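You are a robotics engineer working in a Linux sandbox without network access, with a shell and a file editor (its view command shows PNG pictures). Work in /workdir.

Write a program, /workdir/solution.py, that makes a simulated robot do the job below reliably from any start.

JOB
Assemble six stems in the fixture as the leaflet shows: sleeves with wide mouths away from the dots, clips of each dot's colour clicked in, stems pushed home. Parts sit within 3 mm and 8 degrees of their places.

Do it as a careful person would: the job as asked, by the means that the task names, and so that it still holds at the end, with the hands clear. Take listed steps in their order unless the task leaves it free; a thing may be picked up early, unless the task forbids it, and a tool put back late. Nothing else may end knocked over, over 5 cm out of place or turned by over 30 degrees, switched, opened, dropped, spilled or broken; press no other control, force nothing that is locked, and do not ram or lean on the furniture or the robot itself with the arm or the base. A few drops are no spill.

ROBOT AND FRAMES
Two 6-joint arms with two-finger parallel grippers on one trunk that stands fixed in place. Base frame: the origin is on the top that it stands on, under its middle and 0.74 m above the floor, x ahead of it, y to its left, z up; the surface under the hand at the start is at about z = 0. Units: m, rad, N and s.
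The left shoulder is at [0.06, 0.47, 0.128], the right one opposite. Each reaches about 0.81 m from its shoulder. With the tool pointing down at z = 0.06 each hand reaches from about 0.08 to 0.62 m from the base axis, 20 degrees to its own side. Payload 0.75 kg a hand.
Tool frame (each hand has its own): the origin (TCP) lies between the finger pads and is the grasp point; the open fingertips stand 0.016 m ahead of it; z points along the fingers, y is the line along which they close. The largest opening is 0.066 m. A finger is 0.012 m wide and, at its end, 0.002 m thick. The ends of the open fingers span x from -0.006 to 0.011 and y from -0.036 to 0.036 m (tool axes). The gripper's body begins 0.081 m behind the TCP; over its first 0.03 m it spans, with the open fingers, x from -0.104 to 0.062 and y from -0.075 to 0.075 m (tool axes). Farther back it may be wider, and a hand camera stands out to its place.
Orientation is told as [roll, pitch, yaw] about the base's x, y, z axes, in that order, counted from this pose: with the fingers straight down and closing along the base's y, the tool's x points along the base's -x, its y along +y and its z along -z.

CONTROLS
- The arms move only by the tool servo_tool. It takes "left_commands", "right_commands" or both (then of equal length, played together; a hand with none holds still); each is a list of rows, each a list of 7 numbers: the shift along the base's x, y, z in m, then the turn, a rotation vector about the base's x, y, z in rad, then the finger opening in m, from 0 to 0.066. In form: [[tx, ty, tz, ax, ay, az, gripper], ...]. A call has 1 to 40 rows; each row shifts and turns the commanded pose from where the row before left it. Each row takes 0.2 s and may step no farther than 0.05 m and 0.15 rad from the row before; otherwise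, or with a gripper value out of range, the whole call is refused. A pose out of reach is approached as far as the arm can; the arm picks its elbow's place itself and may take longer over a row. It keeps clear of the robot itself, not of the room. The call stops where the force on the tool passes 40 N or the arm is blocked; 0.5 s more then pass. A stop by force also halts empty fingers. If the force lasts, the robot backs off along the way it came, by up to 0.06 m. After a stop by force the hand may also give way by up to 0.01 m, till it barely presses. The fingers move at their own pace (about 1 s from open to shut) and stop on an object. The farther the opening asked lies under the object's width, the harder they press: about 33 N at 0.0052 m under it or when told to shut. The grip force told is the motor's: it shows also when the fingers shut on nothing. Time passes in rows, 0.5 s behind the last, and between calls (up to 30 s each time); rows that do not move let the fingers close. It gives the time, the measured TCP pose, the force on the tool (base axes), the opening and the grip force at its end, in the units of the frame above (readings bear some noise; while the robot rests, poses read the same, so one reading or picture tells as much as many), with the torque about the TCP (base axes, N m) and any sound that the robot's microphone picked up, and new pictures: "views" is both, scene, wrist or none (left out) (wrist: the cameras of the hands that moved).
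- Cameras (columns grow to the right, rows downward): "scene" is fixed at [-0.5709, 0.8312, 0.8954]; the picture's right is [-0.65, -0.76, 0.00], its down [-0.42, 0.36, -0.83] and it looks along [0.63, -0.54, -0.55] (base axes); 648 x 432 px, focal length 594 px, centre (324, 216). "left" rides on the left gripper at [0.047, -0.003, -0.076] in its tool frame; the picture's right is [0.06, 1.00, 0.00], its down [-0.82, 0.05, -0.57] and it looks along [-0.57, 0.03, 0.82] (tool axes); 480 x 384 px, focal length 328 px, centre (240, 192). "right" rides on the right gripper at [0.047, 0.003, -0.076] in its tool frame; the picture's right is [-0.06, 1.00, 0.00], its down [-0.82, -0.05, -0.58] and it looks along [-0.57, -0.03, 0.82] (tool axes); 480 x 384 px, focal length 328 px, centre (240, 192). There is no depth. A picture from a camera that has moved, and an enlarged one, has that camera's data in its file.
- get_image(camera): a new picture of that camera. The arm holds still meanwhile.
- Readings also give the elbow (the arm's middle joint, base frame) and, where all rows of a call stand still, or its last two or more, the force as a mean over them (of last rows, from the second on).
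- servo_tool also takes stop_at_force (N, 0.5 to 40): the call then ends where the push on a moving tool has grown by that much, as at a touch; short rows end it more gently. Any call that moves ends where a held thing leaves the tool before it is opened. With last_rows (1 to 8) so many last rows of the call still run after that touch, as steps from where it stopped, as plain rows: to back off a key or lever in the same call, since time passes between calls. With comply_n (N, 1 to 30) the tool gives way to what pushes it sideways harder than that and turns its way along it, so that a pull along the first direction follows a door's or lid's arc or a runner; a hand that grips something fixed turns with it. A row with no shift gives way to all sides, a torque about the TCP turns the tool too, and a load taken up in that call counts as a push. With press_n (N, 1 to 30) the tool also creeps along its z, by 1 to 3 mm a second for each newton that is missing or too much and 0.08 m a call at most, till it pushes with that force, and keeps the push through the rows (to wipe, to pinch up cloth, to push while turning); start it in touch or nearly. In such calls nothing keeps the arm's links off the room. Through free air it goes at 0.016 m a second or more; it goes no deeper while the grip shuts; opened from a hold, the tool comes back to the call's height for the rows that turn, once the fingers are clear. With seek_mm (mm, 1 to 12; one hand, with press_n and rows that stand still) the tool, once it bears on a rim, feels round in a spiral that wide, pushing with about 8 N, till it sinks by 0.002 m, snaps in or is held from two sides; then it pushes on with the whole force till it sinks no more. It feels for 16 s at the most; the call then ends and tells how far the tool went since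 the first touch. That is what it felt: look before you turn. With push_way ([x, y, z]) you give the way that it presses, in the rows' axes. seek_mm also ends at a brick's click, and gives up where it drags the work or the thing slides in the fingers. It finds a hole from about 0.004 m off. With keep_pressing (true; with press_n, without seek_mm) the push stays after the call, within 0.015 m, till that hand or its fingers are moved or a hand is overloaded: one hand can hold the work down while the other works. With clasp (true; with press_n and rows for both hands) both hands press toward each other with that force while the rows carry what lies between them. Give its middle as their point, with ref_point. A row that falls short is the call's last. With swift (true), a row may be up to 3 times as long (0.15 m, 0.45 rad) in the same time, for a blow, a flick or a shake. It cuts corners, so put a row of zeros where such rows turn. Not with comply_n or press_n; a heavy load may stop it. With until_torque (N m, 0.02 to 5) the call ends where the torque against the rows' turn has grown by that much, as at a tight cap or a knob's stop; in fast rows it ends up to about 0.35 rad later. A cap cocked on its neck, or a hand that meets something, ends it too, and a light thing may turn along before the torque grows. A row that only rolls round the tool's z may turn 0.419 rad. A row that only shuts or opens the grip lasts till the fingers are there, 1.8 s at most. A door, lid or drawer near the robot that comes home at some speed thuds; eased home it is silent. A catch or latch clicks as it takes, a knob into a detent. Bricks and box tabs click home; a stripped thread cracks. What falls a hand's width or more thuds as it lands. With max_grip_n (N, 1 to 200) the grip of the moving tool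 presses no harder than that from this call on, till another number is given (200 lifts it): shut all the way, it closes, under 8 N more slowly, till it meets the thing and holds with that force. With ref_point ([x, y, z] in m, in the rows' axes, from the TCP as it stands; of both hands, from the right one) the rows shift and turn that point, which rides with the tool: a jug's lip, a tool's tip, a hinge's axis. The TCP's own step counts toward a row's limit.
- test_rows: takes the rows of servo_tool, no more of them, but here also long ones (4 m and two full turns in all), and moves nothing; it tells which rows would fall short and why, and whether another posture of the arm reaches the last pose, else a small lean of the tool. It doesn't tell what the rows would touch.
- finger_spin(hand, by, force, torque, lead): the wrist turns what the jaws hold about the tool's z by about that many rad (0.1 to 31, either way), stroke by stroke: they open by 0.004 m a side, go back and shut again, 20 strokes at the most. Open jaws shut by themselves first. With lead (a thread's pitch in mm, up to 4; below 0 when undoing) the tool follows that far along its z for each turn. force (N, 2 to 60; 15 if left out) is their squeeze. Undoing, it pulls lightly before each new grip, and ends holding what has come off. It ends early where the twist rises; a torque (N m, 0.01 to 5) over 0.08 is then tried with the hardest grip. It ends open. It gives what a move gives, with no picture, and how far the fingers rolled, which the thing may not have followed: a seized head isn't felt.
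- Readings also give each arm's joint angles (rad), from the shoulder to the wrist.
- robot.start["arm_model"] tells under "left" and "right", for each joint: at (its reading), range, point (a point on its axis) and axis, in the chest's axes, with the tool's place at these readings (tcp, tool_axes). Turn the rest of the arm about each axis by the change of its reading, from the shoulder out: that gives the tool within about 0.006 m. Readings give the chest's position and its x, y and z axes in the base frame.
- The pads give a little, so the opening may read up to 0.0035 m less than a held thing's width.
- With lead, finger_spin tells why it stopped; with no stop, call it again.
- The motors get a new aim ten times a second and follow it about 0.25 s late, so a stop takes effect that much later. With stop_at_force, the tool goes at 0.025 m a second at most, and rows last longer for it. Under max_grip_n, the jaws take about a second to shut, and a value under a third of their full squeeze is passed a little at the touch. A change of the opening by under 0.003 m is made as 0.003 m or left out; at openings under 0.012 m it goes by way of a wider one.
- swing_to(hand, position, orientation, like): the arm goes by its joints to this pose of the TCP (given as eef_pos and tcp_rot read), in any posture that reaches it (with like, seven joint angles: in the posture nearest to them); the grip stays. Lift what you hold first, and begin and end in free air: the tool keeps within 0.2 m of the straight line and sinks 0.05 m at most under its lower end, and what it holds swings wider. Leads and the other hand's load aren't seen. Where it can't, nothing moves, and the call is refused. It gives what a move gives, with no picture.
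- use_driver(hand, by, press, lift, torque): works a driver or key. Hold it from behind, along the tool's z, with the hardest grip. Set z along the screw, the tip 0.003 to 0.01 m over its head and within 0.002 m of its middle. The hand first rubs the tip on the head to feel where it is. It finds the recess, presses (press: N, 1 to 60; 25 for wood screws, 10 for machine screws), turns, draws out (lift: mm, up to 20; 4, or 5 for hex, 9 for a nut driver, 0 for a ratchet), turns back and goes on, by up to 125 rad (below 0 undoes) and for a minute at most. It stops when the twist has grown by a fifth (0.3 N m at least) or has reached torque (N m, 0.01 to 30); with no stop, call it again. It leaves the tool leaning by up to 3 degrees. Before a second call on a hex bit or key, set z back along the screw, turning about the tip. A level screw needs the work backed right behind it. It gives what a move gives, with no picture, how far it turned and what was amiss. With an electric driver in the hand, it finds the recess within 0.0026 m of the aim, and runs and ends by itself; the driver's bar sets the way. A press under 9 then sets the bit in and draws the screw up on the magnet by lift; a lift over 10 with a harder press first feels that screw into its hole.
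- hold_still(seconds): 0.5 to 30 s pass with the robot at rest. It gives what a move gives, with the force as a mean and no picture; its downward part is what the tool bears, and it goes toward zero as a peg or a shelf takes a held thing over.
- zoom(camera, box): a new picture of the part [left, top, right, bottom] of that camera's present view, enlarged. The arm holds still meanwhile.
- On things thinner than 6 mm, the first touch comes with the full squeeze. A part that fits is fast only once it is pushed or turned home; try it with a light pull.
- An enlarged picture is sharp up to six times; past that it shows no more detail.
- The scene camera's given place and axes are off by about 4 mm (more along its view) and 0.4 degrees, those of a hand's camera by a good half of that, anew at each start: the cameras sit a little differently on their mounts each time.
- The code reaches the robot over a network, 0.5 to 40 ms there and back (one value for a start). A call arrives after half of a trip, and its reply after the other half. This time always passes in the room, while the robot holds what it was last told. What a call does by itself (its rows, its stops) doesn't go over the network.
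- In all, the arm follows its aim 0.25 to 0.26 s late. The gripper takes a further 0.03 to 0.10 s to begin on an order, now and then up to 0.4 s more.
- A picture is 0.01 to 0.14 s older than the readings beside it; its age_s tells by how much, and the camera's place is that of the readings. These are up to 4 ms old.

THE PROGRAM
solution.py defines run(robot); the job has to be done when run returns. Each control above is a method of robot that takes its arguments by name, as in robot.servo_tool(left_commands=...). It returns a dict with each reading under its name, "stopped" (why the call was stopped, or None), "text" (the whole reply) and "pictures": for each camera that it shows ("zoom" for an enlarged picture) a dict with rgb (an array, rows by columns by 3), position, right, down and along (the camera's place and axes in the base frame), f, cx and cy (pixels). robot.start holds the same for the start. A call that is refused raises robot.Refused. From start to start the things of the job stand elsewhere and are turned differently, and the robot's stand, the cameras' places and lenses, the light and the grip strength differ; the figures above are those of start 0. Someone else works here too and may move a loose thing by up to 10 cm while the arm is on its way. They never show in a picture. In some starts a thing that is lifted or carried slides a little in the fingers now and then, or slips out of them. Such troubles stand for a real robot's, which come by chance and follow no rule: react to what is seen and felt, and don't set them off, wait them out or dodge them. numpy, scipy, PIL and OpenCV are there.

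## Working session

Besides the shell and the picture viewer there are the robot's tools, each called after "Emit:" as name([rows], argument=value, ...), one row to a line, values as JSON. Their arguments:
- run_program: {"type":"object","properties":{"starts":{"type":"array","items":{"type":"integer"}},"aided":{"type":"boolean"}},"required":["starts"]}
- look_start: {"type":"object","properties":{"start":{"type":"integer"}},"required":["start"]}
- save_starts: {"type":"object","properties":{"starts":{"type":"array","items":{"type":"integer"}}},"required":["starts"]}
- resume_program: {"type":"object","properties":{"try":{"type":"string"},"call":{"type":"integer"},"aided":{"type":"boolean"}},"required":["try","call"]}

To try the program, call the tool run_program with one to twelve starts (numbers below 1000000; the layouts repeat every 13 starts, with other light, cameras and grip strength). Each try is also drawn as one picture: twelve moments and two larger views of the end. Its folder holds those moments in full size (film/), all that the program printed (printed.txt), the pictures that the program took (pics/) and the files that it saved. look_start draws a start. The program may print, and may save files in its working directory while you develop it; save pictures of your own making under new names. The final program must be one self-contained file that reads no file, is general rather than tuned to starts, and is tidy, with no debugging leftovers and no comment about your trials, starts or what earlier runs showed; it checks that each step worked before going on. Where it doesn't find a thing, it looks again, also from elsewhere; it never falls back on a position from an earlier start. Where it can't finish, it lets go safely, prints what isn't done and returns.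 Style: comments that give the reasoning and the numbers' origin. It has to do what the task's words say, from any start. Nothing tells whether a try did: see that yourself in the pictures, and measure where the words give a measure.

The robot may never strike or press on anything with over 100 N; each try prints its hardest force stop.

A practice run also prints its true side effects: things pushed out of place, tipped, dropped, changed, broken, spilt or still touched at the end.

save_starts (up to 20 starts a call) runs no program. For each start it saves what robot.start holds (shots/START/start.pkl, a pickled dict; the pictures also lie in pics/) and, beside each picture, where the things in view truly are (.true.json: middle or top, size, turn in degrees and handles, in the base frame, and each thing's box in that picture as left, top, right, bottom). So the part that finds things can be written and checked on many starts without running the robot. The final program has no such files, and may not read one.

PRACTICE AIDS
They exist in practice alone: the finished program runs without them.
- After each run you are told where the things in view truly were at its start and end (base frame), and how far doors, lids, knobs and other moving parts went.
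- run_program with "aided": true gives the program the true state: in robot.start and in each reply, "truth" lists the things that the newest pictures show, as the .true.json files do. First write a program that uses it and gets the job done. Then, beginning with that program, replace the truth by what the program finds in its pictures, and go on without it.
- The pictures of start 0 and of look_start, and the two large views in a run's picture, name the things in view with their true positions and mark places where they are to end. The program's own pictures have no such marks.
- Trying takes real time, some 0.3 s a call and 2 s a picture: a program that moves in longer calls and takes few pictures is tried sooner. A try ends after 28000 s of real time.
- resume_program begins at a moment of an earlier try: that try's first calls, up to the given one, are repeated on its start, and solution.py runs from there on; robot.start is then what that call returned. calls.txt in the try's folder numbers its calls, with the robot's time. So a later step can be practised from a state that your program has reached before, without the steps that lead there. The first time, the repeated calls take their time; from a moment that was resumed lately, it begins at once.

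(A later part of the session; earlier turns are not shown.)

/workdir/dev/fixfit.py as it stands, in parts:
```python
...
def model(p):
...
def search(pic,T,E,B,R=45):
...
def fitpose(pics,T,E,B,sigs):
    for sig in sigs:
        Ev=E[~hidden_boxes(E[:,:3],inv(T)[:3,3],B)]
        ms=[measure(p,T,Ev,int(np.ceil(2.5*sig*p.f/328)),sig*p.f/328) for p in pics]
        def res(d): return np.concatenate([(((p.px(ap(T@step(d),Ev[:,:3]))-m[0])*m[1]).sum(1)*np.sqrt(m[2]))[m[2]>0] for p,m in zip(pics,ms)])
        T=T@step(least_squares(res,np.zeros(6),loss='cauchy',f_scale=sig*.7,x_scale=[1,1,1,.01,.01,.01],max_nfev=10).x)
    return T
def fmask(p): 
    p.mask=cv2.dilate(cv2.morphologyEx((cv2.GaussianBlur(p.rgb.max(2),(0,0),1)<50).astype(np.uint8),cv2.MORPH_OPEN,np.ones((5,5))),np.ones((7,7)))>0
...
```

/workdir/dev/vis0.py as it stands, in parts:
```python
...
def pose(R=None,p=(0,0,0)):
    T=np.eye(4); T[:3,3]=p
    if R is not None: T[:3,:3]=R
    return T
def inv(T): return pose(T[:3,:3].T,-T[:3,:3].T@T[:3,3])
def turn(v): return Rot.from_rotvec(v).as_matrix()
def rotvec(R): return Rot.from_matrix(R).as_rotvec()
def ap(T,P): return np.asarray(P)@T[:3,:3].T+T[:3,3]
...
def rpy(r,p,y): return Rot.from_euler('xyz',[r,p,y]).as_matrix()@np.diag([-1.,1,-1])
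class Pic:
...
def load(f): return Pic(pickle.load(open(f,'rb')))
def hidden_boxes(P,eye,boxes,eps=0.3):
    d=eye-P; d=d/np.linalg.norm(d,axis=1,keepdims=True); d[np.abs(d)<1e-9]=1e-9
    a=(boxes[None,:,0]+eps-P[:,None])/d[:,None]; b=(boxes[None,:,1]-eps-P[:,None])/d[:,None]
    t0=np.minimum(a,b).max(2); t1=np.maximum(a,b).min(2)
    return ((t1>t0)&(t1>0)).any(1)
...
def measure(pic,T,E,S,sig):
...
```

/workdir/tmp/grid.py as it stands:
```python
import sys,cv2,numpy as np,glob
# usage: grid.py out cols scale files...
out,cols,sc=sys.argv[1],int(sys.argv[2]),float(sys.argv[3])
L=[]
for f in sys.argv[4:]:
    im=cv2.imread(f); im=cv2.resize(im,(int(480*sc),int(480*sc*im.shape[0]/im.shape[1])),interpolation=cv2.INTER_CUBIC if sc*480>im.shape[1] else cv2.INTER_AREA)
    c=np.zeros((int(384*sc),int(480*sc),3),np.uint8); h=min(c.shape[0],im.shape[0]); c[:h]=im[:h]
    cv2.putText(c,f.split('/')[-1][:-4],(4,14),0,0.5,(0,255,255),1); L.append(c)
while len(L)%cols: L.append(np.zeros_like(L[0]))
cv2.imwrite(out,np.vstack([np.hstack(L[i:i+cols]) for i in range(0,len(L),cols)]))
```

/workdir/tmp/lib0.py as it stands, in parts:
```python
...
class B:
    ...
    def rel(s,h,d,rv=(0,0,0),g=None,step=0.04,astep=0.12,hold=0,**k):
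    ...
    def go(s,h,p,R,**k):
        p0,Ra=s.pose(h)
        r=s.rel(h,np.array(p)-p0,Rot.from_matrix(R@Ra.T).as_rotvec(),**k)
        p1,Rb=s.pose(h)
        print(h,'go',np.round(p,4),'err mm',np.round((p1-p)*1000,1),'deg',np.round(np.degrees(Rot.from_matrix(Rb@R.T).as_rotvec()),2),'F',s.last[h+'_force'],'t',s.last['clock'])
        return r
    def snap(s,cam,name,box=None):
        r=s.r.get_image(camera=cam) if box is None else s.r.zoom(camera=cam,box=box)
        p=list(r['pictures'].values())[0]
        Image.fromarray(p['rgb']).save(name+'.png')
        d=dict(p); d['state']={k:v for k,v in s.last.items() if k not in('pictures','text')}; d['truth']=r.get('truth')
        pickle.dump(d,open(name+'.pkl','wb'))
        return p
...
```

Emit:
run_program(starts=[7], aided=true)

```text
start 7: the program ran to its end; ended at 44 s after 55 calls; force stops 0; side effects: none; picture: runs/006_start7/film.png
truly, at the start (base frame, m): large grey sleeve middle [0.34, -0.191, 0.013], turned -87.0 degrees; thick orange stem middle [0.214, 0.333, 0.006], turned -96.0 degrees; large grey sleeve middle [0.303, -0.414, 0.013], turned 54.0 degrees; thick orange stem middle [0.147, 0.191, 0.006], turned -97.0 degrees; large grey sleeve middle [0.426, -0.428, 0.013], turned 1.0 degrees; thick orange stem middle [0.291, 0.358, 0.006], turned -86.0 degrees; large grey sleeve middle [-0.004, -0.236, 0.013], turned 74.0 degrees; thick orange stem middle [0.34, 0.399, 0.006], turned -94.0 degrees; large grey sleeve middle [0.432, -0.166, 0.013], turned -64.0 degrees; thick orange stem middle [0.385, 0.297, 0.006], turned -89.0 degrees; large grey sleeve middle [0.473, -0.281, 0.013], turned -168.0 degrees; thick orange stem middle [0.489, 0.413, 0.006], turned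 -91.0 degrees; red clip middle [0.211, -0.205, 0.02], turned -96.0 degrees; blue clip middle [0.203, -0.281, 0.02], turned -96.0 degrees; green clip middle [0.194, -0.357, 0.02], turned -96.0 degrees; blue clip middle [0.198, -0.319, 0.02], turned -96.0 degrees
truly, at the end (base frame, m): large grey sleeve middle [0.34, -0.191, 0.013], turned -87.0 degrees; thick orange stem middle [0.214, 0.333, 0.006], turned -96.0 degrees; large grey sleeve middle [0.303, -0.414, 0.013], turned 54.0 degrees; thick orange stem middle [0.147, 0.191, 0.006], turned -97.0 degrees; large grey sleeve middle [0.426, -0.428, 0.013], turned 1.0 degrees; thick orange stem middle [0.291, 0.358, 0.006], turned -86.0 degrees; large grey sleeve middle [-0.004, -0.236, 0.013], turned 74.0 degrees; thick orange stem middle [0.34, 0.399, 0.006], turned -94.0 degrees; thick orange stem middle [0.385, 0.297, 0.006], turned -89.0 degrees; large grey sleeve middle [0.473, -0.281, 0.013], turned -168.0 degrees; thick orange stem middle [0.489, 0.413, 0.006], turned -91.0 degrees; red clip middle [0.211, -0.205, 0.02], turned -96.0 degrees; blue clip middle [0.203, -0.281, 0.02], turned -96.0 degrees; green clip middle [0.194, -0.357, 0.02], turned -96.0 degrees; blue clip middle [0.198, -0.319, 0.02], turned -96.0 degrees; green clip middle [0.19, -0.394, 0.02], turned -96.0 degrees
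0. 0. 6.] pos [ 0.   1.7 -1.2] rot [-0.63  0.4   0.51] F [-2.3, -4.0, -2.8] [1.121, 0.585, 0.0, 1.101, 0.009, 1.489, -0.45] 32.5
[-0.0, -0.0, -1.0] cum [0. 0. 5.] pos [ 0.2  2.  -1. ] rot [-0.46  0.29  0.51] F [1.1, 1.7, -1.3] [1.121, 0.585, 0.0, 1.1, 0.009, 1.487, -0.45] 33.2
[-0.0, -0.0, -1.0] cum [0. 0. 4.] pos [ 0.9  3.2 -0.9] rot [-0.29  0.17  0.51] F [4.2, 8.3, 0.4] [1.121, 0.585, 0.0, 1.1, 0.009, 1.482, -0.45] 34.0
[-0.0, -0.0, -1.0] cum [0. 0. 3.] pos [ 1.1  3.6 -1. ] rot [-0.11  0.06  0.51] F [2.8, 6.8, 0.4] [1.121, 0.585, 0.0, 1.101, 0.009, 1.478, -0.45] 34.7
[-0.0, -0.0, -1.0] cum [0. 0. 2.] pos [ 1.2  3.7 -0.9] rot [0.   0.06 0.51] F [3.9, 6.3, 1.6] [1.121, 0.585, 0.0, 1.101, 0.009, 1.477, -0.45] 35.4
[-0.0, -0.0, -1.0] cum [0. 0. 1.] pos [ 1.4  4.  -0.9] rot [0.12 0.11 0.51] F [2.6, 6.3, 1.8] [1.121, 0.585, 0.0, 1.101, 0.009, 1.475, -0.45] 36.1
[-0.0, -0.0, -1.0] cum [0. 0. 0.] pos [ 1.2  3.6 -2.5] rot [0.   0.06 0.51] F [3.2, 8.0, 1.6] [1.121, 0.585, 0.0, 1.107, 0.009, 1.471, -0.45] 36.9
[0.0, 0.0, 0.0] cum [0. 0. 0.] pos [ 1.2  3.5 -2.5] rot [0.   0.06 0.51] F [4.1, 8.0, 0.9] [1.121, 0.585, 0.0, 1.107, 0.009, 1.471, -0.45] 37.6
[0.0, 0.0, 0.0] cum [0. 0. 0.] pos [ 1.2  3.4 -2.6] rot [0.   0.06 0.51] F [4.4, 8.2, 1.2] [1.121, 0.585, 0.0, 1.107, 0.009, 1.47, -0.45] 38.3
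[10.0, 0.0, 0.0] cum [10.  0.  0.] pos [7.9 2.2 0.5] rot [ 0.23 -0.06  0.4 ] F [-4.7, -9.3, -1.0] [1.107, 0.586, 0.0, 1.093, 0.009, 1.478, -0.463] 39.0
[0.0, 0.0, 0.0] cum [10.  0.  0.] pos [8.1 2.2 0.6] rot [ 0.23 -0.06  0.4 ] F [-5.6, -9.3, -1.6] [1.107, 0.586, 0.0, 1.091, 0.009, 1.48, -0.463] 39.7
[-10.0, 0.0, 0.0] cum [0. 0. 0.] pos [ 2.6  3.  -4.3] rot [-0.11  0.06  0.63] F [4.9, 9.1, 1.4] [1.117, 0.588, 0.0, 1.107, 0.009, 1.47, -0.454] 40.5
[0.0, 0.0, 0.0] cum [0. 0. 0.] pos [ 2.3  2.3 -5.8] rot [-0.17  0.17  0.51] F [4.4, 9.9, 1.4] [1.119, 0.588, 0.0, 1.114, 0.009, 1.466, -0.454] 41.2
[3.0, 0.0, 0.0] cum [3. 0. 0.] pos [ 2.2  2.1 -5.8] rot [-0.29  0.17  0.51] F [0.2, 1.1, -1.0] [1.119, 0.586, 0.0, 1.114, 0.009, 1.468, -0.454] 41.9
[0.0, 0.0, 0.0] cum [3. 0. 0.] pos [ 2.2  2.1 -5.7] rot [-0.23  0.17  0.51] F [1.1, 1.6, -1.7] [1.119, 0.586, 0.0, 1.114, 0.009, 1.468, -0.454] 42.6
[-3.0, 0.0, 0.0] cum [0. 0. 0.] pos [ 2.2  2.1 -5.6] rot [-0.23  0.17  0.51] F [2.4, 5.2, -0.3] [1.119, 0.586, 0.0, 1.114, 0.009, 1.468, -0.454] 43.3
[0.0, 0.0, 0.0] cum [0. 0. 0.] pos [ 2.1  2.1 -5.5] rot [-0.23  0.17  0.51] F [2.5, 4.9, -0.8] [1.119, 0.586, 0.0, 1.114, 0.009, 1.468, -0.454] 44.1
```

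```bash
cd /workdir; cat runs/006_start7/printed.txt | cut -c1-190 | head -45
```

```text
right go [ 0.28 -0.01  0.12] err mm [-1.4 -4.4 -7.8] deg [-0.8   0.92 -0.62] F [-4.7, -10.0, -1.9] t 3.3
start          cum [0. 0. 0.] pos [0. 0. 0.] rot [0. 0. 0.] F [-4.7, -10.0, -1.9] [1.121, 0.567, 0.0, 1.127, 0.007, 1.466, -0.442] 3.3
[0.0, 0.0, 0.0] cum [0. 0. 0.] pos [0.5 1.5 0.2] rot [ 0.23 -0.12  0.23] F [-1.3, -3.3, 0.5] [1.121, 0.571, 0.0, 1.122, 0.009, 1.464, -0.445] 4.1
[0.0, 0.0, 0.0] cum [0. 0. 0.] pos [0.5 1.6 0.2] rot [ 0.23 -0.12  0.23] F [-1.7, -3.9, 0.5] [1.121, 0.571, 0.0, 1.122, 0.009, 1.464, -0.445] 4.8
[0.0, 0.0, 0.0] cum [0. 0. 0.] pos [0.5 1.6 0.1] rot [ 0.23 -0.12  0.23] F [-1.6, -2.2, 0.1] [1.121, 0.571, 0.0, 1.122, 0.009, 1.464, -0.445] 5.5
hold           cum [0. 0. 0.] pos [0.5 1.7 0. ] rot [ 0.23 -0.12  0.23] F [-1.1, -4.3, -1.2] [1.121, 0.571, 0.0, 1.122, 0.009, 1.464, -0.445] 8.0
[1.0, 0.0, 0.0] cum [1. 0. 0.] pos [0.4 1.5 0. ] rot [ 0.17 -0.    0.4 ] F [-3.6, -8.1, -1.0] [1.121, 0.571, 0.0, 1.122, 0.009, 1.466, -0.447] 8.7
[1.0, 0.0, 0.0] cum [2. 0. 0.] pos [0.5 1.8 0.3] rot [ 0.17 -0.    0.4 ] F [-5.4, -10.9, -1.5] [1.121, 0.572, 0.0, 1.119, 0.009, 1.468, -0.449] 9.5
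[1.0, 0.0, 0.0] cum [3. 0. 0.] pos [0.7 1.9 0.5] rot [ 0.17 -0.    0.57] F [-5.3, -9.5, -1.2] [1.121, 0.572, 0.0, 1.117, 0.009, 1.468, -0.452] 10.2
[1.0, 0.0, 0.0] cum [4. 0. 0.] pos [1.3 1.5 0.2] rot [ 0.17 -0.    0.52] F [-5.2, -9.6, -3.2] [1.119, 0.574, 0.0, 1.117, 0.009, 1.47, -0.452] 10.9
[1.0, 0.0, 0.0] cum [5. 0. 0.] pos [2.4 2.  0.4] rot [ 0.17 -0.    0.52] F [-5.1, -8.5, -2.1] [1.117, 0.578, 0.0, 1.11, 0.009, 1.471, -0.454] 11.6
[1.0, 0.0, 0.0] cum [6. 0. 0.] pos [2.9 1.8 1.3] rot [ 0.17 -0.    0.52] F [-5.0, -10.3, -1.8] [1.115, 0.578, 0.0, 1.107, 0.009, 1.475, -0.456] 12.3
[-1.0, -0.0, -0.0] cum [5. 0. 0.] pos [3.1 1.9 1.3] rot [ 0.17 -0.    0.52] F [-3.8, -7.1, -0.6] [1.115, 0.578, 0.0, 1.105, 0.009, 1.475, -0.456] 13.1
[-1.0, -0.0, -0.0] cum [4. 0. 0.] pos [3.2 1.9 1.3] rot [ 0.17 -0.    0.52] F [-1.7, -1.6, 0.5] [1.115, 0.578, 0.0, 1.105, 0.009, 1.475, -0.456] 13.8
[-1.0, -0.0, -0.0] cum [3. 0. 0.] pos [3.2 2.  1.3] rot [ 0.17 -0.    0.52] F [-0.7, -1.8, -0.1] [1.115, 0.578, 0.0, 1.105, 0.009, 1.475, -0.456] 14.5
[-1.0, -0.0, -0.0] cum [2. 0. 0.] pos [3.2 2.  1.3] rot [ 0.17 -0.    0.52] F [-2.2, -4.4, -0.9] [1.115, 0.578, 0.0, 1.105, 0.009, 1.475, -0.456] 15.2
[-1.0, -0.0, -0.0] cum [1. 0. 0.] pos [3.3 2.2 1.2] rot [ 0.29 -0.12  0.52] F [1.4, 1.6, 1.0] [1.115, 0.578, 0.0, 1.105, 0.009, 1.473, -0.456] 15.9
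[-1.0, -0.0, -0.0] cum [0. 0. 0.] pos [3.4 2.6 1.1] rot [ 0.4  -0.12  0.52] F [2.6, 5.2, 2.0] [1.115, 0.578, 0.0, 1.105, 0.009, 1.471, -0.454] 16.7
[0.0, 0.0, 0.0] cum [0. 0. 0.] pos [3.4 2.6 1.1] rot [ 0.4  -0.12  0.52] F [2.8, 3.0, 1.8] [1.115, 0.578, 0.0, 1.105, 0.009, 1.471, -0.454] 17.4
[0.0, 0.0, 0.0] cum [0. 0. 0.] pos [3.3 2.5 1. ] rot [ 0.29 -0.12  0.52] F [1.7, 3.0, 2.2] [1.115, 0.578, 0.0, 1.107, 0.009, 1.471, -0.454] 18.1
[0.0, 1.0, 0.0] cum [0. 1. 0.] pos [3.2 2.6 0.9] rot [ 0.29 -0.12  0.52] F [2.3, 2.4, 1.5] [1.117, 0.578, 0.0, 1.107, 0.009, 1.471, -0.454] 18.8
[0.0, 1.0, 0.0] cum [0. 2. 0.] pos [2.2 3.1 0.7] rot [ 0.29 -0.12  0.52] F [-2.4, -4.8, -0.6] [1.119, 0.578, 0.0, 1.107, 0.009, 1.471, -0.452] 19.6
[0.0, 1.0, 0.0] cum [0. 3. 0.] pos [1.6 2.9 1.1] rot [ 0.17 -0.06  0.52] F [-5.5, -10.7, -2.8] [1.121, 0.578, 0.0, 1.107, 0.009, 1.475, -0.45] 20.3
[0.0, 1.0, 0.0] cum [0. 4. 0.] pos [1.6 3.6 1.4] rot [ 0.17 -0.06  0.52] F [-4.9, -10.7, -3.1] [1.121, 0.579, 0.0, 1.101, 0.009, 1.477, -0.45] 21.0
[0.0, 1.0, 0.0] cum [0. 5. 0.] pos [1.9 4.9 1.4] rot [ 0.17 -0.06  0.52] F [-4.7, -10.6, -1.7] [1.121, 0.586, 0.0, 1.089, 0.009, 1.482, -0.45] 21.7
[0.0, 1.0, 0.0] cum [0. 6. 0.] pos [1.9 5.1 1.5] rot [ 0.17 -0.06  0.52] F [-4.9, -9.9, -2.2] [1.121, 0.586, 0.0, 1.089, 0.009, 1.482, -0.45] 22.4
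[-0.0, -1.0, -0.0] cum [0. 5. 0.] pos [1.9 5.2 1.5] rot [ 0.17 -0.06  0.52] F [-2.8, -5.9, -0.4] [1.121, 0.588, 0.0, 1.087, 0.009, 1.484, -0.45] 23.2
[-0.0, -1.0, -0.0] cum [0. 4. 0.] pos [1.9 5.2 1.5] rot [ 0.17 -0.06  0.52] F [-1.7, -5.0, 0.3] [1.121, 0.588, 0.0, 1.087, 0.009, 1.484, -0.45] 23.9
[-0.0, -1.0, -0.0] cum [0. 3. 0.] pos [2.  5.5 0.1] rot [ 0.29 -0.12  0.52] F [3.7, 5.9, 1.3] [1.121, 0.588, 0.0, 1.091, 0.009, 1.478, -0.45] 24.6
[-0.0, -1.0, -0.0] cum [0. 2. 0.] pos [ 1.8  4.7 -2.1] rot [ 0.06 -0.06  0.52] F [3.4, 6.9, 1.7] [1.121, 0.588, 0.0, 1.098, 0.009, 1.475, -0.449] 25.3
[-0.0, -1.0, -0.0] cum [0. 1. 0.] pos [ 1.1  3.6 -4. ] rot [-0.11  0.06  0.51] F [4.7, 8.5, 1.2] [1.121, 0.588, 0.0, 1.107, 0.009, 1.471, -0.449] 26.0
[-0.0, -1.0, -0.0] cum [0. 0. 0.] pos [ 0.6  3.  -5.2] rot [-0.17  0.17  0.51] F [4.1, 10.0, 1.5] [1.121, 0.588, 0.0, 1.11, 0.009, 1.47, -0.449] 26.8
[0.0, 0.0, 0.0] cum [0. 0. 0.] pos [ 0.6  2.9 -5.2] rot [-0.17  0.17  0.51] F [4.0, 9.3, 0.7] [1.121, 0.586, 0.0, 1.11, 0.009, 1.47, -0.449] 27.5
[0.0, 0.0, 0.0] cum [0. 0. 0.] pos [ 0.5  2.8 -5.2] rot [-0.17  0.17  0.51] F [4.8, 8.2, 1.6] [1.121, 0.586, 0.0, 1.112, 0.009, 1.47, -0.449] 28.2
[0.0, 0.0, 1.0] cum [0. 0. 1.] pos [ 0.5  2.7 -5.1] rot [-0.29  0.17  0.51] F [3.5, 5.2, -0.4] [1.121, 0.586, 0.0, 1.112, 0.009, 1.47, -0.449] 28.9
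[0.0, 0.0, 1.0] cum [0. 0. 2.] pos [ 0.3  2.3 -4.9] rot [-0.4   0.29  0.51] F [2.3, 4.2, -0.7] [1.121, 0.586, 0.0, 1.112, 0.009, 1.471, -0.45] 29.6
[0.0, 0.0, 1.0] cum [0. 0. 3.] pos [ 0.3  2.3 -4.8] rot [-0.4   0.29  0.51] F [2.9, 4.7, -1.4] [1.121, 0.586, 0.0, 1.112, 0.009, 1.471, -0.45] 30.4
[0.0, 0.0, 1.0] cum [0. 0. 4.] pos [-0.4  1.1 -4.5] rot [-0.69  0.41  0.51] F [0.5, 0.1, -2.9] [1.121, 0.586, 0.0, 1.112, 0.009, 1.478, -0.45] 31.1
[0.0, 0.0, 1.0] cum [0. 0. 5.] pos [ 0.   1.3 -3.3] rot [-0.69  0.41  0.51] F [-0.9, -3.1, -3.6] [1.121, 0.586, 0.0, 1.107, 0.009, 1.484, -0.45] 31.8
[0.0, 0.0, 1.0] cum [0. 0. 6.] pos [ 0.   1.7 -1.2] rot [-0.63  0.4   0.51] F [-2.3, -4.0, -2.8] [1.121, 0.585, 0.0, 1.101, 0.009, 1.489, -0.45] 32.5
[-0.0, -0.0, -1.0] cum [0. 0. 5.] pos [ 0.2  2.  -1. ] rot [-0.46  0.29  0.51] F [1.1, 1.7, -1.3] [1.121, 0.585, 0.0, 1.1, 0.009, 1.487, -0.45] 33.2
[-0.0, -0.0, -1.0] cum [0. 0. 4.] pos [ 0.9  3.2 -0.9] rot [-0.29  0.17  0.51] F [4.2, 8.3, 0.4] [1.121, 0.585, 0.0, 1.1, 0.009, 1.482, -0.45] 34.0
[-0.0, -0.0, -1.0] cum [0. 0. 3.] pos [ 1.1  3.6 -1. ] rot [-0.11  0.06  0.51] F [2.8, 6.8, 0.4] [1.121, 0.585, 0.0, 1.101, 0.009, 1.478, -0.45] 34.7
[-0.0, -0.0, -1.0] cum [0. 0. 2.] pos [ 1.2  3.7 -0.9] rot [0.   0.06 0.51] F [3.9, 6.3, 1.6] [1.121, 0.585, 0.0, 1.101, 0.009, 1.477, -0.45] 35.4
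[-0.0, -0.0, -1.0] cum [0. 0. 1.] pos [ 1.4  4.  -0.9] rot [0.12 0.11 0.51] F [2.6, 6.3, 1.8] [1.121, 0.585, 0.0, 1.101, 0.009, 1.475, -0.45] 36.1
```

```bash
cd /workdir; cat > dev/fk0.py <<'E'
import sys,glob; sys.path.insert(0,'dev')
from vis0 import *
s=pickle.load(open('shots/7/start.pkl','rb'))
J=[0,1,3,4,5,6]
def fk(h,q):
    m=s['arm_model'][h]; T=np.eye(4); A=[];O=[]
    for k,j in enumerate(J):
        a=np.array(m['axis'][j]); a/=np.linalg.norm(a); o=(np.array(m['point'][j])+[0,0,0.128])*1000
        A.append(T[:3,:3]@a); O.append(ap(T,o))
        R=turn(a*(q[k]-m['at'][j])); T=T@pose(R,o-R@o)
    U,_,V=np.linalg.svd(np.array(m['tool_axes']).T)
    return T@pose(U@V,(np.array(m['tcp'])+[0,0,.128])*1000),np.array(A),np.array(O)
if __name__=='__main__':
  for h in('left','right'):
    T,A,O=fk(h,np.zeros(6)); print(h,T.round(3),A.round(3),O.round(1),sep='\n')
  for f in sorted(glob.glob('runs/005_start7/???.pkl'))[::2]:
    d=pickle.load(open(f,'rb')); st=d['state']; h='left' if f.split('/')[-1][:2] in('fl','st') else 'right'
    q=np.array(st[h+'_joint angles'])[J]; T=fk(h,q)[0]; Tt=pose(rpy(*st[h+'_tcp_rot']),np.array(st[h+'_eef_pos'])*1000)
    C=inv(Tt)@Pic(d).T
    print(f[-7:-4],(T-Tt)[:3,3].round(1),np.degrees(rotvec(T[:3,:3]@Tt[:3,:3].T)).round(2),'cam',C[:3,3].round(1),np.degrees(rotvec(C[:3,:3])).round(2))
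E
python3 dev/fk0.py
```

```text
left
[[ 1.00000e+00  1.00000e-03 -1.00000e-03  1.19562e+02]
 [-1.00000e-03  1.00000e+00 -0.00000e+00  4.70016e+02]
 [ 1.00000e-03  0.00000e+00  1.00000e+00  9.27751e+02]
 [ 0.00000e+00  0.00000e+00  0.00000e+00  1.00000e+00]]
[[ 0.  0. -1.]
 [-0.  1.  0.]
 [-0.  1. -0.]
 [-0.  0. -1.]
 [-0.  1.  0.]
 [-0.  0. -1.]]
[[ 60.  470.   80. ]
 [ 60.  470.  128. ]
 [119.5 470.  428. ]
 [119.6 470.  628. ]
 [119.6 469.9 728. ]
 [119.6 470.  832.7]]
right
[[ 1.00000e+00 -1.00000e-03 -1.00000e-03  1.19547e+02]
 [ 1.00000e-03  1.00000e+00 -0.00000e+00 -4.69978e+02]
 [ 1.00000e-03  0.00000e+00  1.00000e+00  9.27673e+02]
 [ 0.00000e+00  0.00000e+00  0.00000e+00  1.00000e+00]]
[[ 0.  0.  1.]
 [-0.  1.  0.]
 [-0.  1. -0.]
 [ 0. -0.  1.]
 [-0.  1.  0.]
 [ 0. -0.  1.]]
[[  60.  -470.    80. ]
 [  60.  -470.   128. ]
 [ 119.6 -470.   428. ]
 [ 119.6 -470.   628. ]
 [ 119.6 -470.   727.9]
 [ 119.6 -470.   832.7]]
cl0 [-0.4  0.1 -0.1] [ 0.    0.03 -0.01] cam [ 45.5   1.9 -74.2] [-26.82 -28.57  90.21]
cl2 [-0.   0.6  0.2] [ 0.04 -0.03  0.04] cam [ 46.5   2.8 -73.6] [-26.79 -28.63  90.28]
fl0 [ 0.3  0.2 -0.6] [0.09 0.05 0.01] cam [ 46.4  -3.4 -74.6] [-28.08 -26.4   83.66]
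fl2 [-0.3  0.  -0.1] [ 0.04  0.04 -0.04] cam [ 46.6  -3.4 -74.3] [-28.13 -26.43  83.72]
fl4 [-0.6  0.2  0.2] [0.08 0.05 0.02] cam [ 47.   -3.6 -75. ] [-28.13 -26.36  83.66]
fl6 [ 0.3  0.1 -0.3] [ 0.07 -0.05  0.05] cam [ 47.4  -3.4 -74.5] [-28.16 -26.46  83.63]
fr1 [-0.2 -0.2  0.3] [ 0.02  0.03 -0.01] cam [ 46.3   1.7 -74.1] [-26.87 -28.53  90.27]
fr3 [ 0.  -0.2 -0.1] [-0.   -0.05 -0.03] cam [ 47.4   1.8 -73.8] [-26.83 -28.63  90.17]
fr5 [-0.1  0.   0.2] [ 0.03  0.06 -0.01] cam [ 47.5   1.7 -73.6] [-26.86 -28.61  90.25]
sl0 [ 0.5 -0.4  0.4] [ 0.03 -0.11 -0.01] cam [ 45.9   1.8 -74.1] [-26.77 -28.59  90.24]
sl2 [-0.  -0.  -0.1] [-0.    0.   -0.06] cam [ 46.7   2.9 -73.4] [-26.92 -28.64  90.22]
sl4 [ 0.1 -0.3  0.2] [ 0.05  0.05 -0.05] cam [ 46.1   2.7 -73.7] [-26.87 -28.56  90.27]
st0 [-0.1  0.1 -0.2] [-0.04 -0.    0.06] cam [ 46.8  -3.1 -74.3] [-28.12 -26.52  83.61]
st2 [-0.   0.5 -0.4] [ 0.05  0.02 -0.04] cam [ 47.8  -3.  -74.5] [-28.09 -26.52  83.69]
st4 [ 0.1 -0.1  0. ] [-0.1  -0.07 -0.06] cam [ 46.3  -3.4 -75.1] [-28.21 -26.39  83.64]
```

```bash
cd /workdir; cat tmp/lib0.py > solution.py; cat >> solution.py <<'E'
def run(robot):
    import builtins
    b=B(robot); d=np.radians; rng=np.random.default_rng(0)
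    for h,s in(('right',1),('left',-1)):
        b.go(h,[0.28,-0.15*s,0.2],rpy(0,0,d(90*s)))
        for i in range(24):
            yaw=d(s*90+rng.uniform(-50,50)) if i<18 else d(s*rng.uniform(-20,40))
            p=np.array([rng.uniform(0.24,0.38),0,0])-rng.uniform(0.03,0.1)*np.array([np.cos(yaw),np.sin(yaw),0])+[0,0,rng.uniform(0.1,0.2)]
            b.go(h,p,rpy(d(rng.uniform(-10,10)),d(rng.uniform(-15,5)),yaw))
            b.snap(h,f'{h[0]}a{i:02d}')
        b.go(h,[0.3,-0.03*s,0.09],rpy(0,0,d(90*s)))
        for i in range(24):
            v=np.zeros(3); v[i//8]=[.004,.004,.004,-.004,-.004,-.004,.008,-.008][i%8]
            b.rel(h,v); b.snap(h,f'{h[0]}b{i:02d}')
        b.go(h,[0.3,-0.2*s,0.2],rpy(0,0,d(0)))
        b.go(h,[0.33,-0.3*s,0.2],rpy(0,0,d(0)))
        for g in(0.066,0.045,0.025,0.011,0.0):
            b.rel(h,[0,0,0],g=g,hold=2); b.snap(h,f'{h[0]}g{int(g*1000):02d}')
        b.rel(h,[0,0,0],g=0.066,hold=2)
    b.go('right',[0.3,-0.05,0.15],rpy(0,0,d(0)),g=0.025)
    b.go('left',[0.3,0.12,0.13],rpy(0,d(-35),d(-90)))
    b.snap('left','side')
    b.go('left',[0.3,0.2,0.13],rpy(0,d(-35),d(-90)))
    b.go('right',[0.3,-0.05,0.15],rpy(0,0,d(90)),g=0.025)
    b.snap('left','front')
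E
```

```text
(no output)
```

Emit:
run_program(starts=[7], aided=true)

```text
start 7: the program ran to its end; ended at 176 s after 228 calls; force stops 0; side effects: none; picture: runs/007_start7/film.png
truly, at the start (base frame, m): large grey sleeve middle [0.34, -0.191, 0.013], turned -87.0 degrees; thick orange stem middle [0.214, 0.333, 0.006], turned -96.0 degrees; large grey sleeve middle [0.303, -0.414, 0.013], turned 54.0 degrees; thick orange stem middle [0.147, 0.191, 0.006], turned -97.0 degrees; large grey sleeve middle [0.426, -0.428, 0.013], turned 1.0 degrees; thick orange stem middle [0.291, 0.358, 0.006], turned -86.0 degrees; large grey sleeve middle [-0.004, -0.236, 0.013], turned 74.0 degrees; thick orange stem middle [0.34, 0.399, 0.006], turned -94.0 degrees; large grey sleeve middle [0.432, -0.166, 0.013], turned -64.0 degrees; thick orange stem middle [0.385, 0.297, 0.006], turned -89.0 degrees; large grey sleeve middle [0.473, -0.281, 0.013], turned -168.0 degrees; thick orange stem middle [0.489, 0.413, 0.006], turned -91.0 degrees; red clip middle [0.211, -0.205, 0.02], turned -96.0 degrees; blue clip middle [0.203, -0.281, 0.02], turned -96.0 degrees; green clip middle [0.194, -0.357, 0.02], turned -96.0 degrees; blue clip middle [0.198, -0.319, 0.02], turned -96.0 degrees
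truly, at the end (base frame, m): large grey sleeve middle [0.34, -0.191, 0.013], turned -87.0 degrees; thick orange stem middle [0.214, 0.333, 0.006], turned -96.0 degrees; large grey sleeve middle [0.303, -0.414, 0.013], turned 54.0 degrees; thick orange stem middle [0.147, 0.191, 0.006], turned -97.0 degrees; large grey sleeve middle [0.426, -0.428, 0.013], turned 1.0 degrees; thick orange stem middle [0.291, 0.358, 0.006], turned -86.0 degrees; large grey sleeve middle [-0.004, -0.236, 0.013], turned 74.0 degrees; thick orange stem middle [0.34, 0.399, 0.006], turned -94.0 degrees; large grey sleeve middle [0.432, -0.166, 0.013], turned -64.0 degrees; thick orange stem middle [0.385, 0.297, 0.006], turned -89.0 degrees; large grey sleeve middle [0.473, -0.281, 0.013], turned -168.0 degrees; thick orange stem middle [0.489, 0.413, 0.006], turned -91.0 degrees; red clip middle [0.211, -0.205, 0.02], turned -96.0 degrees; blue clip middle [0.203, -0.281, 0.02], turned -96.0 degrees; green clip middle [0.194, -0.357, 0.02], turned -96.0 degrees; blue clip middle [0.198, -0.319, 0.02], turned -96.0 degrees
38   0.0681 0.1578] err mm [-3.1  2.9  5.4] deg [-0.92  1.63  0.62] F [-7.2, 7.4, -1.8] t 100.9
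left go [0.2484 0.0987 0.1571] err mm [ 5.3 -1.3 -0.2] deg [ 0.47 -0.17 -0.35] F [5.5, -8.3, 1.5] t 102.4
left go [0.2838 0.0352 0.1188] err mm [-2.6  5.9  0.5] deg [ 1.05 -0.83  0.04] F [-2.5, 7.8, -0.4] t 104.8
left go [0.3112 0.0965 0.1072] err mm [-2.  -4.7  3. ] deg [-0.52  0.85  0.24] F [-4.2, 5.9, -0.6] t 106.8
left go [0.3127 0.0291 0.1726] err mm [ 0.4  0.  -3. ] deg [0.11 0.94 0.36] F [-7.5, 9.9, -3.8] t 108.8
left go [0.2492 0.0746 0.1766] err mm [ 3.  -3.4 -2.6] deg [ 1.78 -0.63 -0.53] F [4.0, -9.7, 2.4] t 111.6
left go [0.3114 0.0668 0.1634] err mm [-5.6  2.3  2.6] deg [0.27 1.86 0.53] F [-6.4, 7.8, -3.2] t 114.6
left go [0.2607 0.0761 0.146 ] err mm [ 6.2 -1.5 -1.9] deg [ 1.   -0.5  -0.67] F [4.3, -6.7, 1.5] t 117.0
left go [0.3496 0.0332 0.1808] err mm [-4.9 -0.2  2.1] deg [-0.03  1.31  0.51] F [-8.6, 13.1, -5.9] t 119.5
left go [0.4201 0.0732 0.1481] err mm [ 4.2  2.4 -9. ] deg [ 0.88  0.63 -0.04] F [9.4, -10.3, 2.5] t 120.7
left go [0.3587 0.0333 0.1835] err mm [ 1.1 -0.  -3. ] deg [ 2.14 -1.01  0.32] F [-1.5, 4.4, -3.3] t 122.9
left go [0.3001 0.0408 0.1423] err mm [-1.6 -2.3  5.4] deg [ 0.72 -1.32 -0.53] F [4.8, -9.6, 1.4] t 124.7
left go [0.2711 0.0329 0.1322] err mm [-0.5  4.4  6.1] deg [ 0.5  -1.07  0.1 ] F [-2.9, 9.6, -2.6] t 125.9
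left go [0.2306 0.0021 0.1113] err mm [-0.2 -2.3  4.3] deg [-0.43 -0.41  0.14] F [-1.1, 0.9, 2.3] t 127.3
left go [0.3232 0.0166 0.1704] err mm [-0.8  0.6 -5.6] deg [0.3  0.25 0.53] F [-7.1, 12.3, -5.2] t 129.0
left go [0.2145 0.0502 0.1974] err mm [ 2.3 -4.9 -4. ] deg [ 0.41  0.27 -0.37] F [4.2, -9.7, 3.0] t 130.2
left go [0.2324 0.0517 0.1702] err mm [-1.4  0.1 -0.2] deg [ 0.12 -0.02  0.51] F [3.8, -9.7, 2.1] t 131.0
left go [0.3  0.03 0.09] err mm [-4.6  6.1  5.2] deg [ 0.12  2.46 -0.18] F [-3.9, 8.3, -1.7] t 133.4
left go [0.3 0.2 0.2] err mm [-1.4 -6.2 -3.3] deg [ 1.2   0.16 -0.8 ] F [5.7, -6.0, 2.7] t 156.5
left go [0.33 0.3  0.2 ] err mm [1.9 2.5 3.3] deg [-0.    0.17  0.69] F [5.3, -3.7, 2.4] t 157.6
right go [ 0.3  -0.05  0.15] err mm [ 1.6 -3.1 -3.7] deg [-0.4  -0.29  0.29] F [-4.4, -8.6, -3.1] t 168.6
left go [0.3  0.12 0.13] err mm [-2.7  7.8 -2.3] deg [0.15 1.5  0.03] F [-4.4, 5.9, -0.8] t 171.9
left go [0.3  0.2  0.13] err mm [ 0.6 -8.7  2.4] deg [-0.41  0.   -0.41] F [4.4, -3.6, -0.2] t 173.0
right go [ 0.3  -0.05  0.15] err mm [-3.3  0.9  0.7] deg [-0.4   1.78 -0.11] F [-5.7, -8.9, -3.8] t 176.3
```

```bash
cd /workdir; sed -i "s/^        print(h,'go'/        if 0: print(h,'go'/" tmp/lib0.py; d=runs/007_start7; python3 tmp/grid.py tmp/a.png 4 1 $d/rg*.png $d/lg011.png $d/lg11.png $d/side.png $d/front.png 2>/dev/null || python3 tmp/grid.py tmp/a.png 4 1 $d/rg*.png $d/lg11.png $d/side.png $d/front.png
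cat > dev/err0.py <<'E'
import sys,glob; sys.path.insert(0,'dev')
from fixfit import *
p,_=pickle.load(open('tmp/fix.pkl','rb')); p[:3]+=10-p[0]
E,B=model(p); F=pose(None,[310,4,0]); out={}
for f in sorted(glob.glob('runs/007_start7/[lr][ab]??.pkl')):
    q=load(f); fmask(q); k=f[-8:-4]
    if k[1]=='b' and k[2:]!='00': T=inv(q.T)@last
    else: T=search(q,inv(q.T)@F,E,B)
    T=fitpose([q],T,E,B,[3,2,1.5,1,.7]); last=q.T@T
    v=~hidden_boxes(E[:,:3],inv(T)[:3,3],B); m=measure(q,T,E[v],2,.7)
    h='left' if k[0]=='l' else 'right'; st=q.d['state']
    out[k]=dict(T=T,cam=q.T,tool=pose(rpy(*st[h+'_tcp_rot']),np.array(st[h+'_eef_pos'])*1000),q=np.array(st[h+'_joint angles'])[[0,1,3,4,5,6]],score=m[2].sum()/m[3].sum(),F=st[h+'_force'])
pickle.dump(out,open('tmp/err.pkl','wb'))
E
time python3 dev/err0.py
```

```text
real	0m28.646s
user	0m28.267s
sys	0m0.543s
```

View /workdir/tmp/a.png

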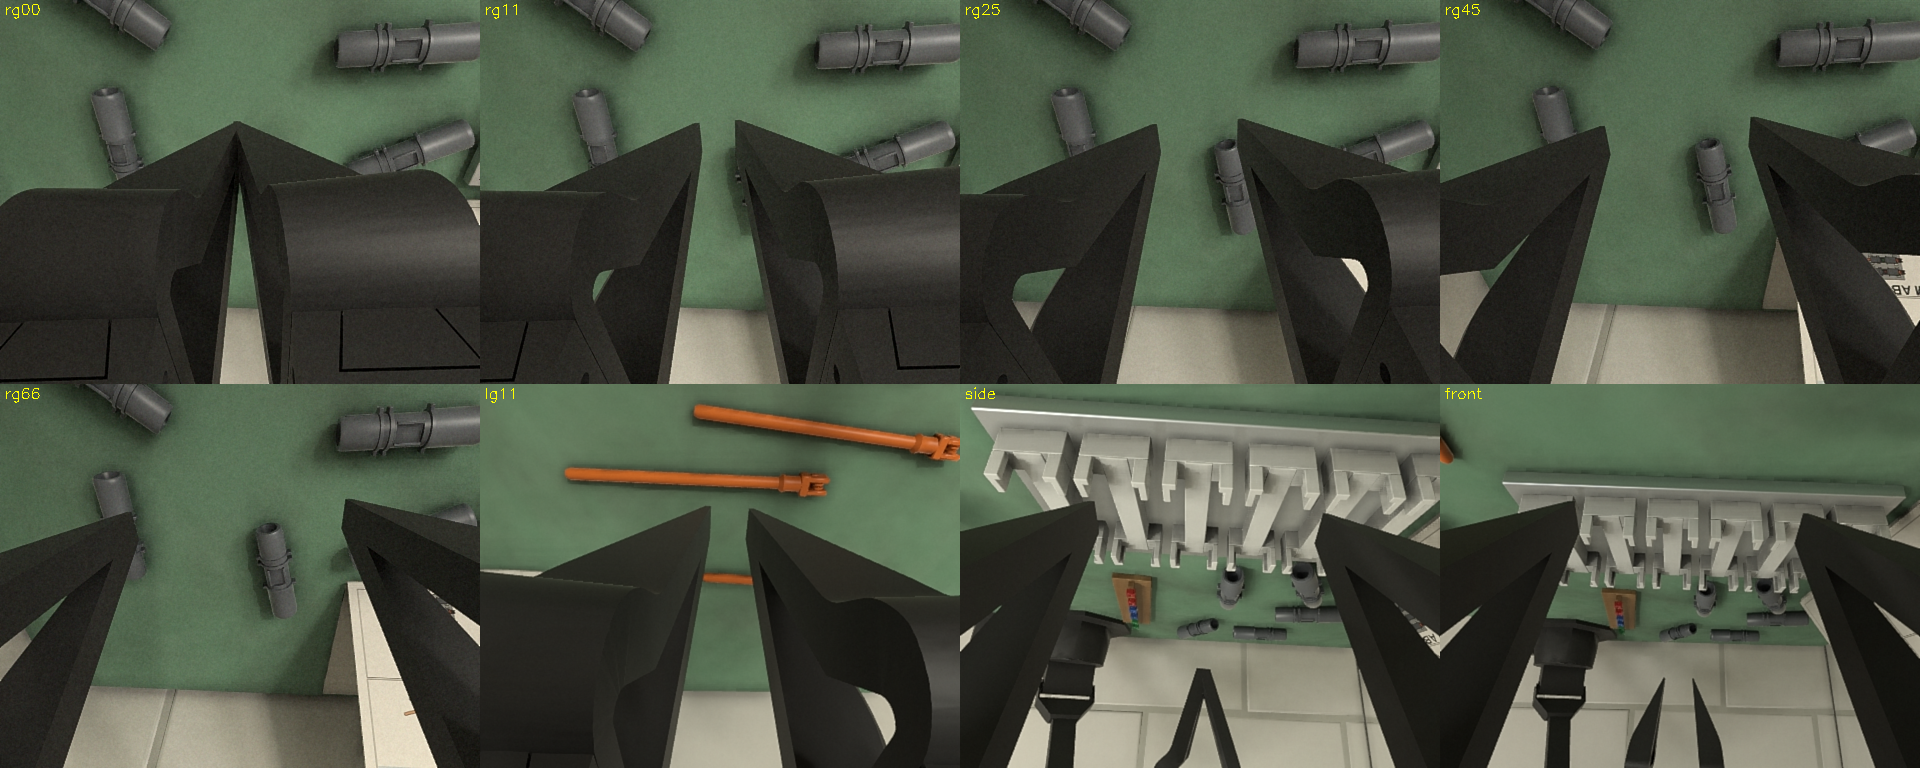

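```bash
cd /workdir; cat > dev/err1.py <<'E'
import sys,glob; sys.path.insert(0,'dev')
from fk0 import *
np.set_printoptions(suppress=True,linewidth=200)
D=pickle.load(open('tmp/err.pkl','rb')); F=pose(None,[310,4,0])
for h in('right','left'):
    ks=[k for k in D if k[0]==h[0]]
    C=[inv(D[k]['tool'])@D[k]['cam'] for k in ks]
    # mount in tool frame + offset in base frame
    A=np.vstack([np.hstack([D[k]['tool'][:3,:3],np.eye(3)]) for k in ks]); b=np.concatenate([D[k]['cam'][:3,3]-D[k]['tool'][:3,3] for k in ks])
    x,res,*_=np.linalg.lstsq(A,b); print('mount',x.round(2),np.std(A@x-b))
    M=pose(Rot.from_matrix([c[:3,:3] for c in C]).mean().as_matrix(),x[:3])
    Y=[];X=[]
    for k in ks:
        d=D[k]; Tw=F@inv(d['T'])@inv(M); Tt=d['tool']
        e=np.r_[(Tw-Tt)[:3,3],rotvec(Tw[:3,:3]@Tt[:3,:3].T)*200]
        _,Ax,O=fk(h,d['q']); p=Tt[:3,3]
        Jm=np.vstack([np.cross(Ax,p-O).T/200,Ax.T])
        sag=Jm*(-np.cross(Ax,(p+O[4])/2-O)[:,2]/300)
        G=np.zeros((6,4)); G[:3,:3]=np.eye(3); G[:3,3]=np.cross([0,0,1],p-F[:3,3])/200; G[5,3]=1
        Tl=np.kron(np.eye(2),Tt[:3,:3])
        X.append(np.hstack([Jm,sag[:,1:5],G,Tl])); Y.append(e)
        if k[1]=='b': print(k,round(d['score'],2),(Tt[:3,3]).round(1),e[:3].round(2),np.degrees(e[3:]/200).round(2))
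    X=np.array(X);Y=np.array(Y); a=np.array([k[1]=='a' and D[k]['score']>.5 for k in ks]); print(a.sum())
    for nm,cols in[('joints+F',[*range(6),*range(10,14)]),('+sag',[*range(14)]),('+tool',[*range(20)]),('tool only',[*range(10,20)]),('nosag',[*range(6),*range(10,20)])]:
        A=X[a][:,:,cols].reshape(-1,len(cols)); x=np.linalg.solve(A.T@A+1e-3*np.eye(len(cols)),A.T@Y[a].ravel()); r=(Y[a].ravel()-A@x).reshape(-1,6)
        print(nm,x.round(1),'res',r.std(0).round(2))
E
python3 dev/err1.py
```

```text
mount [ 46.98   2.75 -75.46   1.03   0.32  -1.67] 0.16715555617490963
rb00 0.74 [297.3 -32.6  95.6] [-2.5  -0.12  0.99] [-2.48 -2.43  4.09]
rb01 0.73 [301.9 -32.7  94.8] [-2.87 -0.04  1.28] [-2.48 -2.44  4.09]
rb02 0.73 [305.1 -32.5  94.8] [-2.7  -0.07  1.22] [-2.51 -2.41  4.04]
rb03 0.72 [305.3 -32.1  94.7] [-2.65 -0.13  1.07] [-2.58 -2.35  4.03]
rb04 0.73 [305.1 -32.2  93.4] [-2.84 -0.02  1.33] [-2.58 -2.35  4.03]
rb05 0.72 [299.8 -31.6  90.1] [-2.78 -0.18  1.18] [-2.49 -2.39  4.05]
rb06 0.73 [302.1 -32.3  93. ] [-2.74  0.28  1.27] [-2.54 -2.43  4.11]
rb07 0.73 [300.9 -31.7  90.9] [-2.61  0.1   1.29] [-2.49 -2.45  4.11]
rb08 0.72 [298.3 -31.3  90.7] [-2.4   0.32  1.34] [-2.48 -2.38  4.1 ]
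rb09 0.73 [299.6 -26.3  94.6] [-2.7  -0.08  1.27] [-2.51 -2.44  4.02]
rb10 0.72 [299.  -21.9  94.2] [-2.84 -0.05  1.22] [-2.41 -2.55  4.02]
rb11 0.73 [299.2 -21.5  93.5] [-2.86  0.05  1.28] [-2.43 -2.48  3.98]
rb12 0.73 [296.8 -25.5  85.7] [-2.56  0.03  1.22] [-2.41 -2.39  4.05]
rb13 0.72 [296.2 -29.1  86.6] [-2.74  0.09  1.27] [-2.5 -2.4  4.1]
rb14 0.73 [298.  -25.9  93.9] [-2.76  0.12  1.27] [-2.46 -2.51  4.03]
rb15 0.73 [296.3 -29.1  86.7] [-2.75  0.04  1.19] [-2.47 -2.4   4.1 ]
rb16 0.7 [295.4 -30.7  87.3] [-2.64 -0.02  1.32] [-2.43 -2.36  4.12]
rb17 0.72 [294.5 -31.9  88.8] [-2.28 -0.03  1.23] [-2.48 -2.36  4.11]
rb18 0.73 [294.7 -32.4  93.3] [-2.59  0.1   1.35] [-2.54 -2.34  4.09]
rb19 0.73 [295.4 -30.8  93.5] [-2.42  0.04  1.33] [-2.5  -2.44  4.07]
rb20 0.72 [296.4 -29.3  92.8] [-2.58  0.05  1.38] [-2.46 -2.42  4.07]
rb21 0.74 [296.7 -28.9  91.2] [-2.56  0.22  1.35] [-2.49 -2.41  4.07]
rb22 0.72 [295.2 -31.6  91.6] [-2.4   0.26  1.12] [-2.5  -2.45  4.09]
rb23 0.73 [296.4 -29.5  90.4] [-2.6   0.01  1.35] [-2.47 -2.44  4.07]
24
joints+F [  4.8   2.4  -3.7 -11.7   4.9  -7.   -1.9   0.3   1.8  -0.2] res [0.89 0.98 0.51 0.59 0.61 0.33]
+sag [  4.7   2.7  -5.7 -11.6   5.2  -7.3  -0.3   1.8  17.3   4.8  -1.9   0.6   1.1  -0.4] res [0.69 0.8  0.44 0.58 0.44 0.37]
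+tool [  4.7   0.5  -1.  -11.7   5.3  -2.6   0.2  -2.2   6.1   4.6  -0.7   2.7  -3.7  -0.4   1.5   0.6  -2.5  -0.5   0.9  -4.7] res [0.29 0.31 0.43 0.3  0.27 0.34]
tool only [ -1.5   1.2  -0.7  -0.2   1.6   1.1  -2.    6.4   5.6 -13.1] res [1.03 0.66 1.47 4.   4.83 2.44]
nosag [  4.7   1.3  -3.6 -11.7   5.2  -1.7  -1.    2.1  -4.5  -0.3   1.5   0.6  -3.9  -0.4   1.   -5.5] res [0.29 0.31 0.43 0.33 0.32 0.34]
mount [ 47.    -2.76 -75.56  -0.59  -0.34  -0.84] 0.16141999228502416
lb00 0.69 [299.4  35.   95.8] [-4.66 -0.43 -7.35] [ 1.66 -2.59  0.3 ]
lb01 0.7 [303.8  35.4  95. ] [-4.54 -0.48 -7.39] [ 1.69 -2.55  0.24]
lb02 0.67 [307.4  34.9  95.1] [-4.5  -0.45 -7.5 ] [ 1.67 -2.55  0.32]
lb03 0.67 [308.1  33.8  95. ] [-4.51 -0.5  -7.38] [ 1.67 -2.54  0.23]
lb04 0.66 [305.9  34.9  92. ] [-4.38 -0.4  -7.28] [ 1.64 -2.51  0.34]
lb05 0.66 [301.3  35.9  87. ] [-4.26 -0.27 -7.44] [ 1.68 -2.57  0.25]
lb06 0.67 [302.1  35.2  90.6] [-4.51 -0.37 -7.58] [ 1.76 -2.5   0.26]
lb07 0.65 [302.2  35.   88.8] [-4.41 -0.47 -7.2 ] [ 1.63 -2.54  0.33]
lb08 0.66 [299.5  38.   88. ] [-4.44 -0.38 -7.54] [ 1.65 -2.52  0.14]
lb09 0.67 [298.   40.7  88.1] [-4.39 -0.39 -7.32] [ 1.64 -2.52  0.21]
lb10 0.67 [296.1  44.2  89.2] [-4.35 -0.27 -7.25] [ 1.64 -2.55  0.21]
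lb11 0.69 [296.2  44.3  90. ] [-4.33 -0.34 -7.26] [ 1.67 -2.64  0.21]
lb12 0.69 [297.8  41.6  95. ] [-4.33 -0.47 -7.34] [ 1.65 -2.46  0.25]
lb13 0.7 [299.7  38.1  95.7] [-4.38 -0.4  -7.27] [ 1.68 -2.53  0.28]
lb14 0.68 [298.2  40.9  88.9] [-4.41 -0.43 -7.22] [ 1.59 -2.59  0.17]
lb15 0.68 [299.9  38.1  94.9] [-4.51 -0.53 -7.38] [ 1.65 -2.55  0.21]
lb16 0.69 [299.8  38.1  97.7] [-4.49 -0.47 -7.4 ] [ 1.67 -2.51  0.25]
lb17 0.7 [299.7  37.9 100.5] [-4.38 -0.34 -7.21] [ 1.69 -2.54  0.28]
lb18 0.71 [299.5  38.1 103.3] [-4.24 -0.56 -7.48] [ 1.76 -2.61  0.29]
lb19 0.7 [300.5  36.  103.3] [-4.34 -0.21 -7.44] [ 1.67 -2.58  0.32]
lb20 0.7 [301.6  34.6 102.8] [-4.49 -0.65 -7.14] [ 1.64 -2.56  0.32]
lb21 0.68 [301.4  34.5  99.9] [-4.34 -0.6  -7.31] [ 1.72 -2.52  0.32]
lb22 0.69 [299.6  37.5 100. ] [-4.33 -0.44 -7.48] [ 1.7  -2.5   0.28]
lb23 0.68 [301.4  34.8  99.8] [-4.55 -0.7  -7.33] [ 1.67 -2.49  0.31]
24
joints+F [  4.3   1.6  -3.  -10.8   2.2   4.   -3.1  -0.3  -7.7   3.3] res [1.19 1.09 0.9  0.59 0.42 0.52]
+sag [  4.2  -1.9   6.1 -10.7   2.2   3.4   1.2  -7.6  -3.8  -7.3  -2.3  -2.   -9.1   3.7] res [0.92 1.05 0.85 0.51 0.55 0.49]
+tool [  4.1   0.7   5.5 -11.    0.5   2.    0.5  -6.8  -1.3   7.5  -2.5   0.5  -2.4   1.1  -0.8  -2.5   3.1   0.3   0.   -4. ] res [0.37 0.44 0.84 0.38 0.36 0.3 ]
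tool only [-1.3 -0.2 -1.4 -5.  -0.6 -4.8  5.6 -7.3  1.7 -7.3] res [0.75 1.43 1.95 4.94 3.07 2.45]
nosag [  4.1   2.5  -1.8 -11.    0.    0.9  -3.1   1.6  -0.3   1.1  -0.9  -2.4   3.6   0.3  -0.1  -5.2] res [0.39 0.48 0.88 0.44 0.4  0.26]
```

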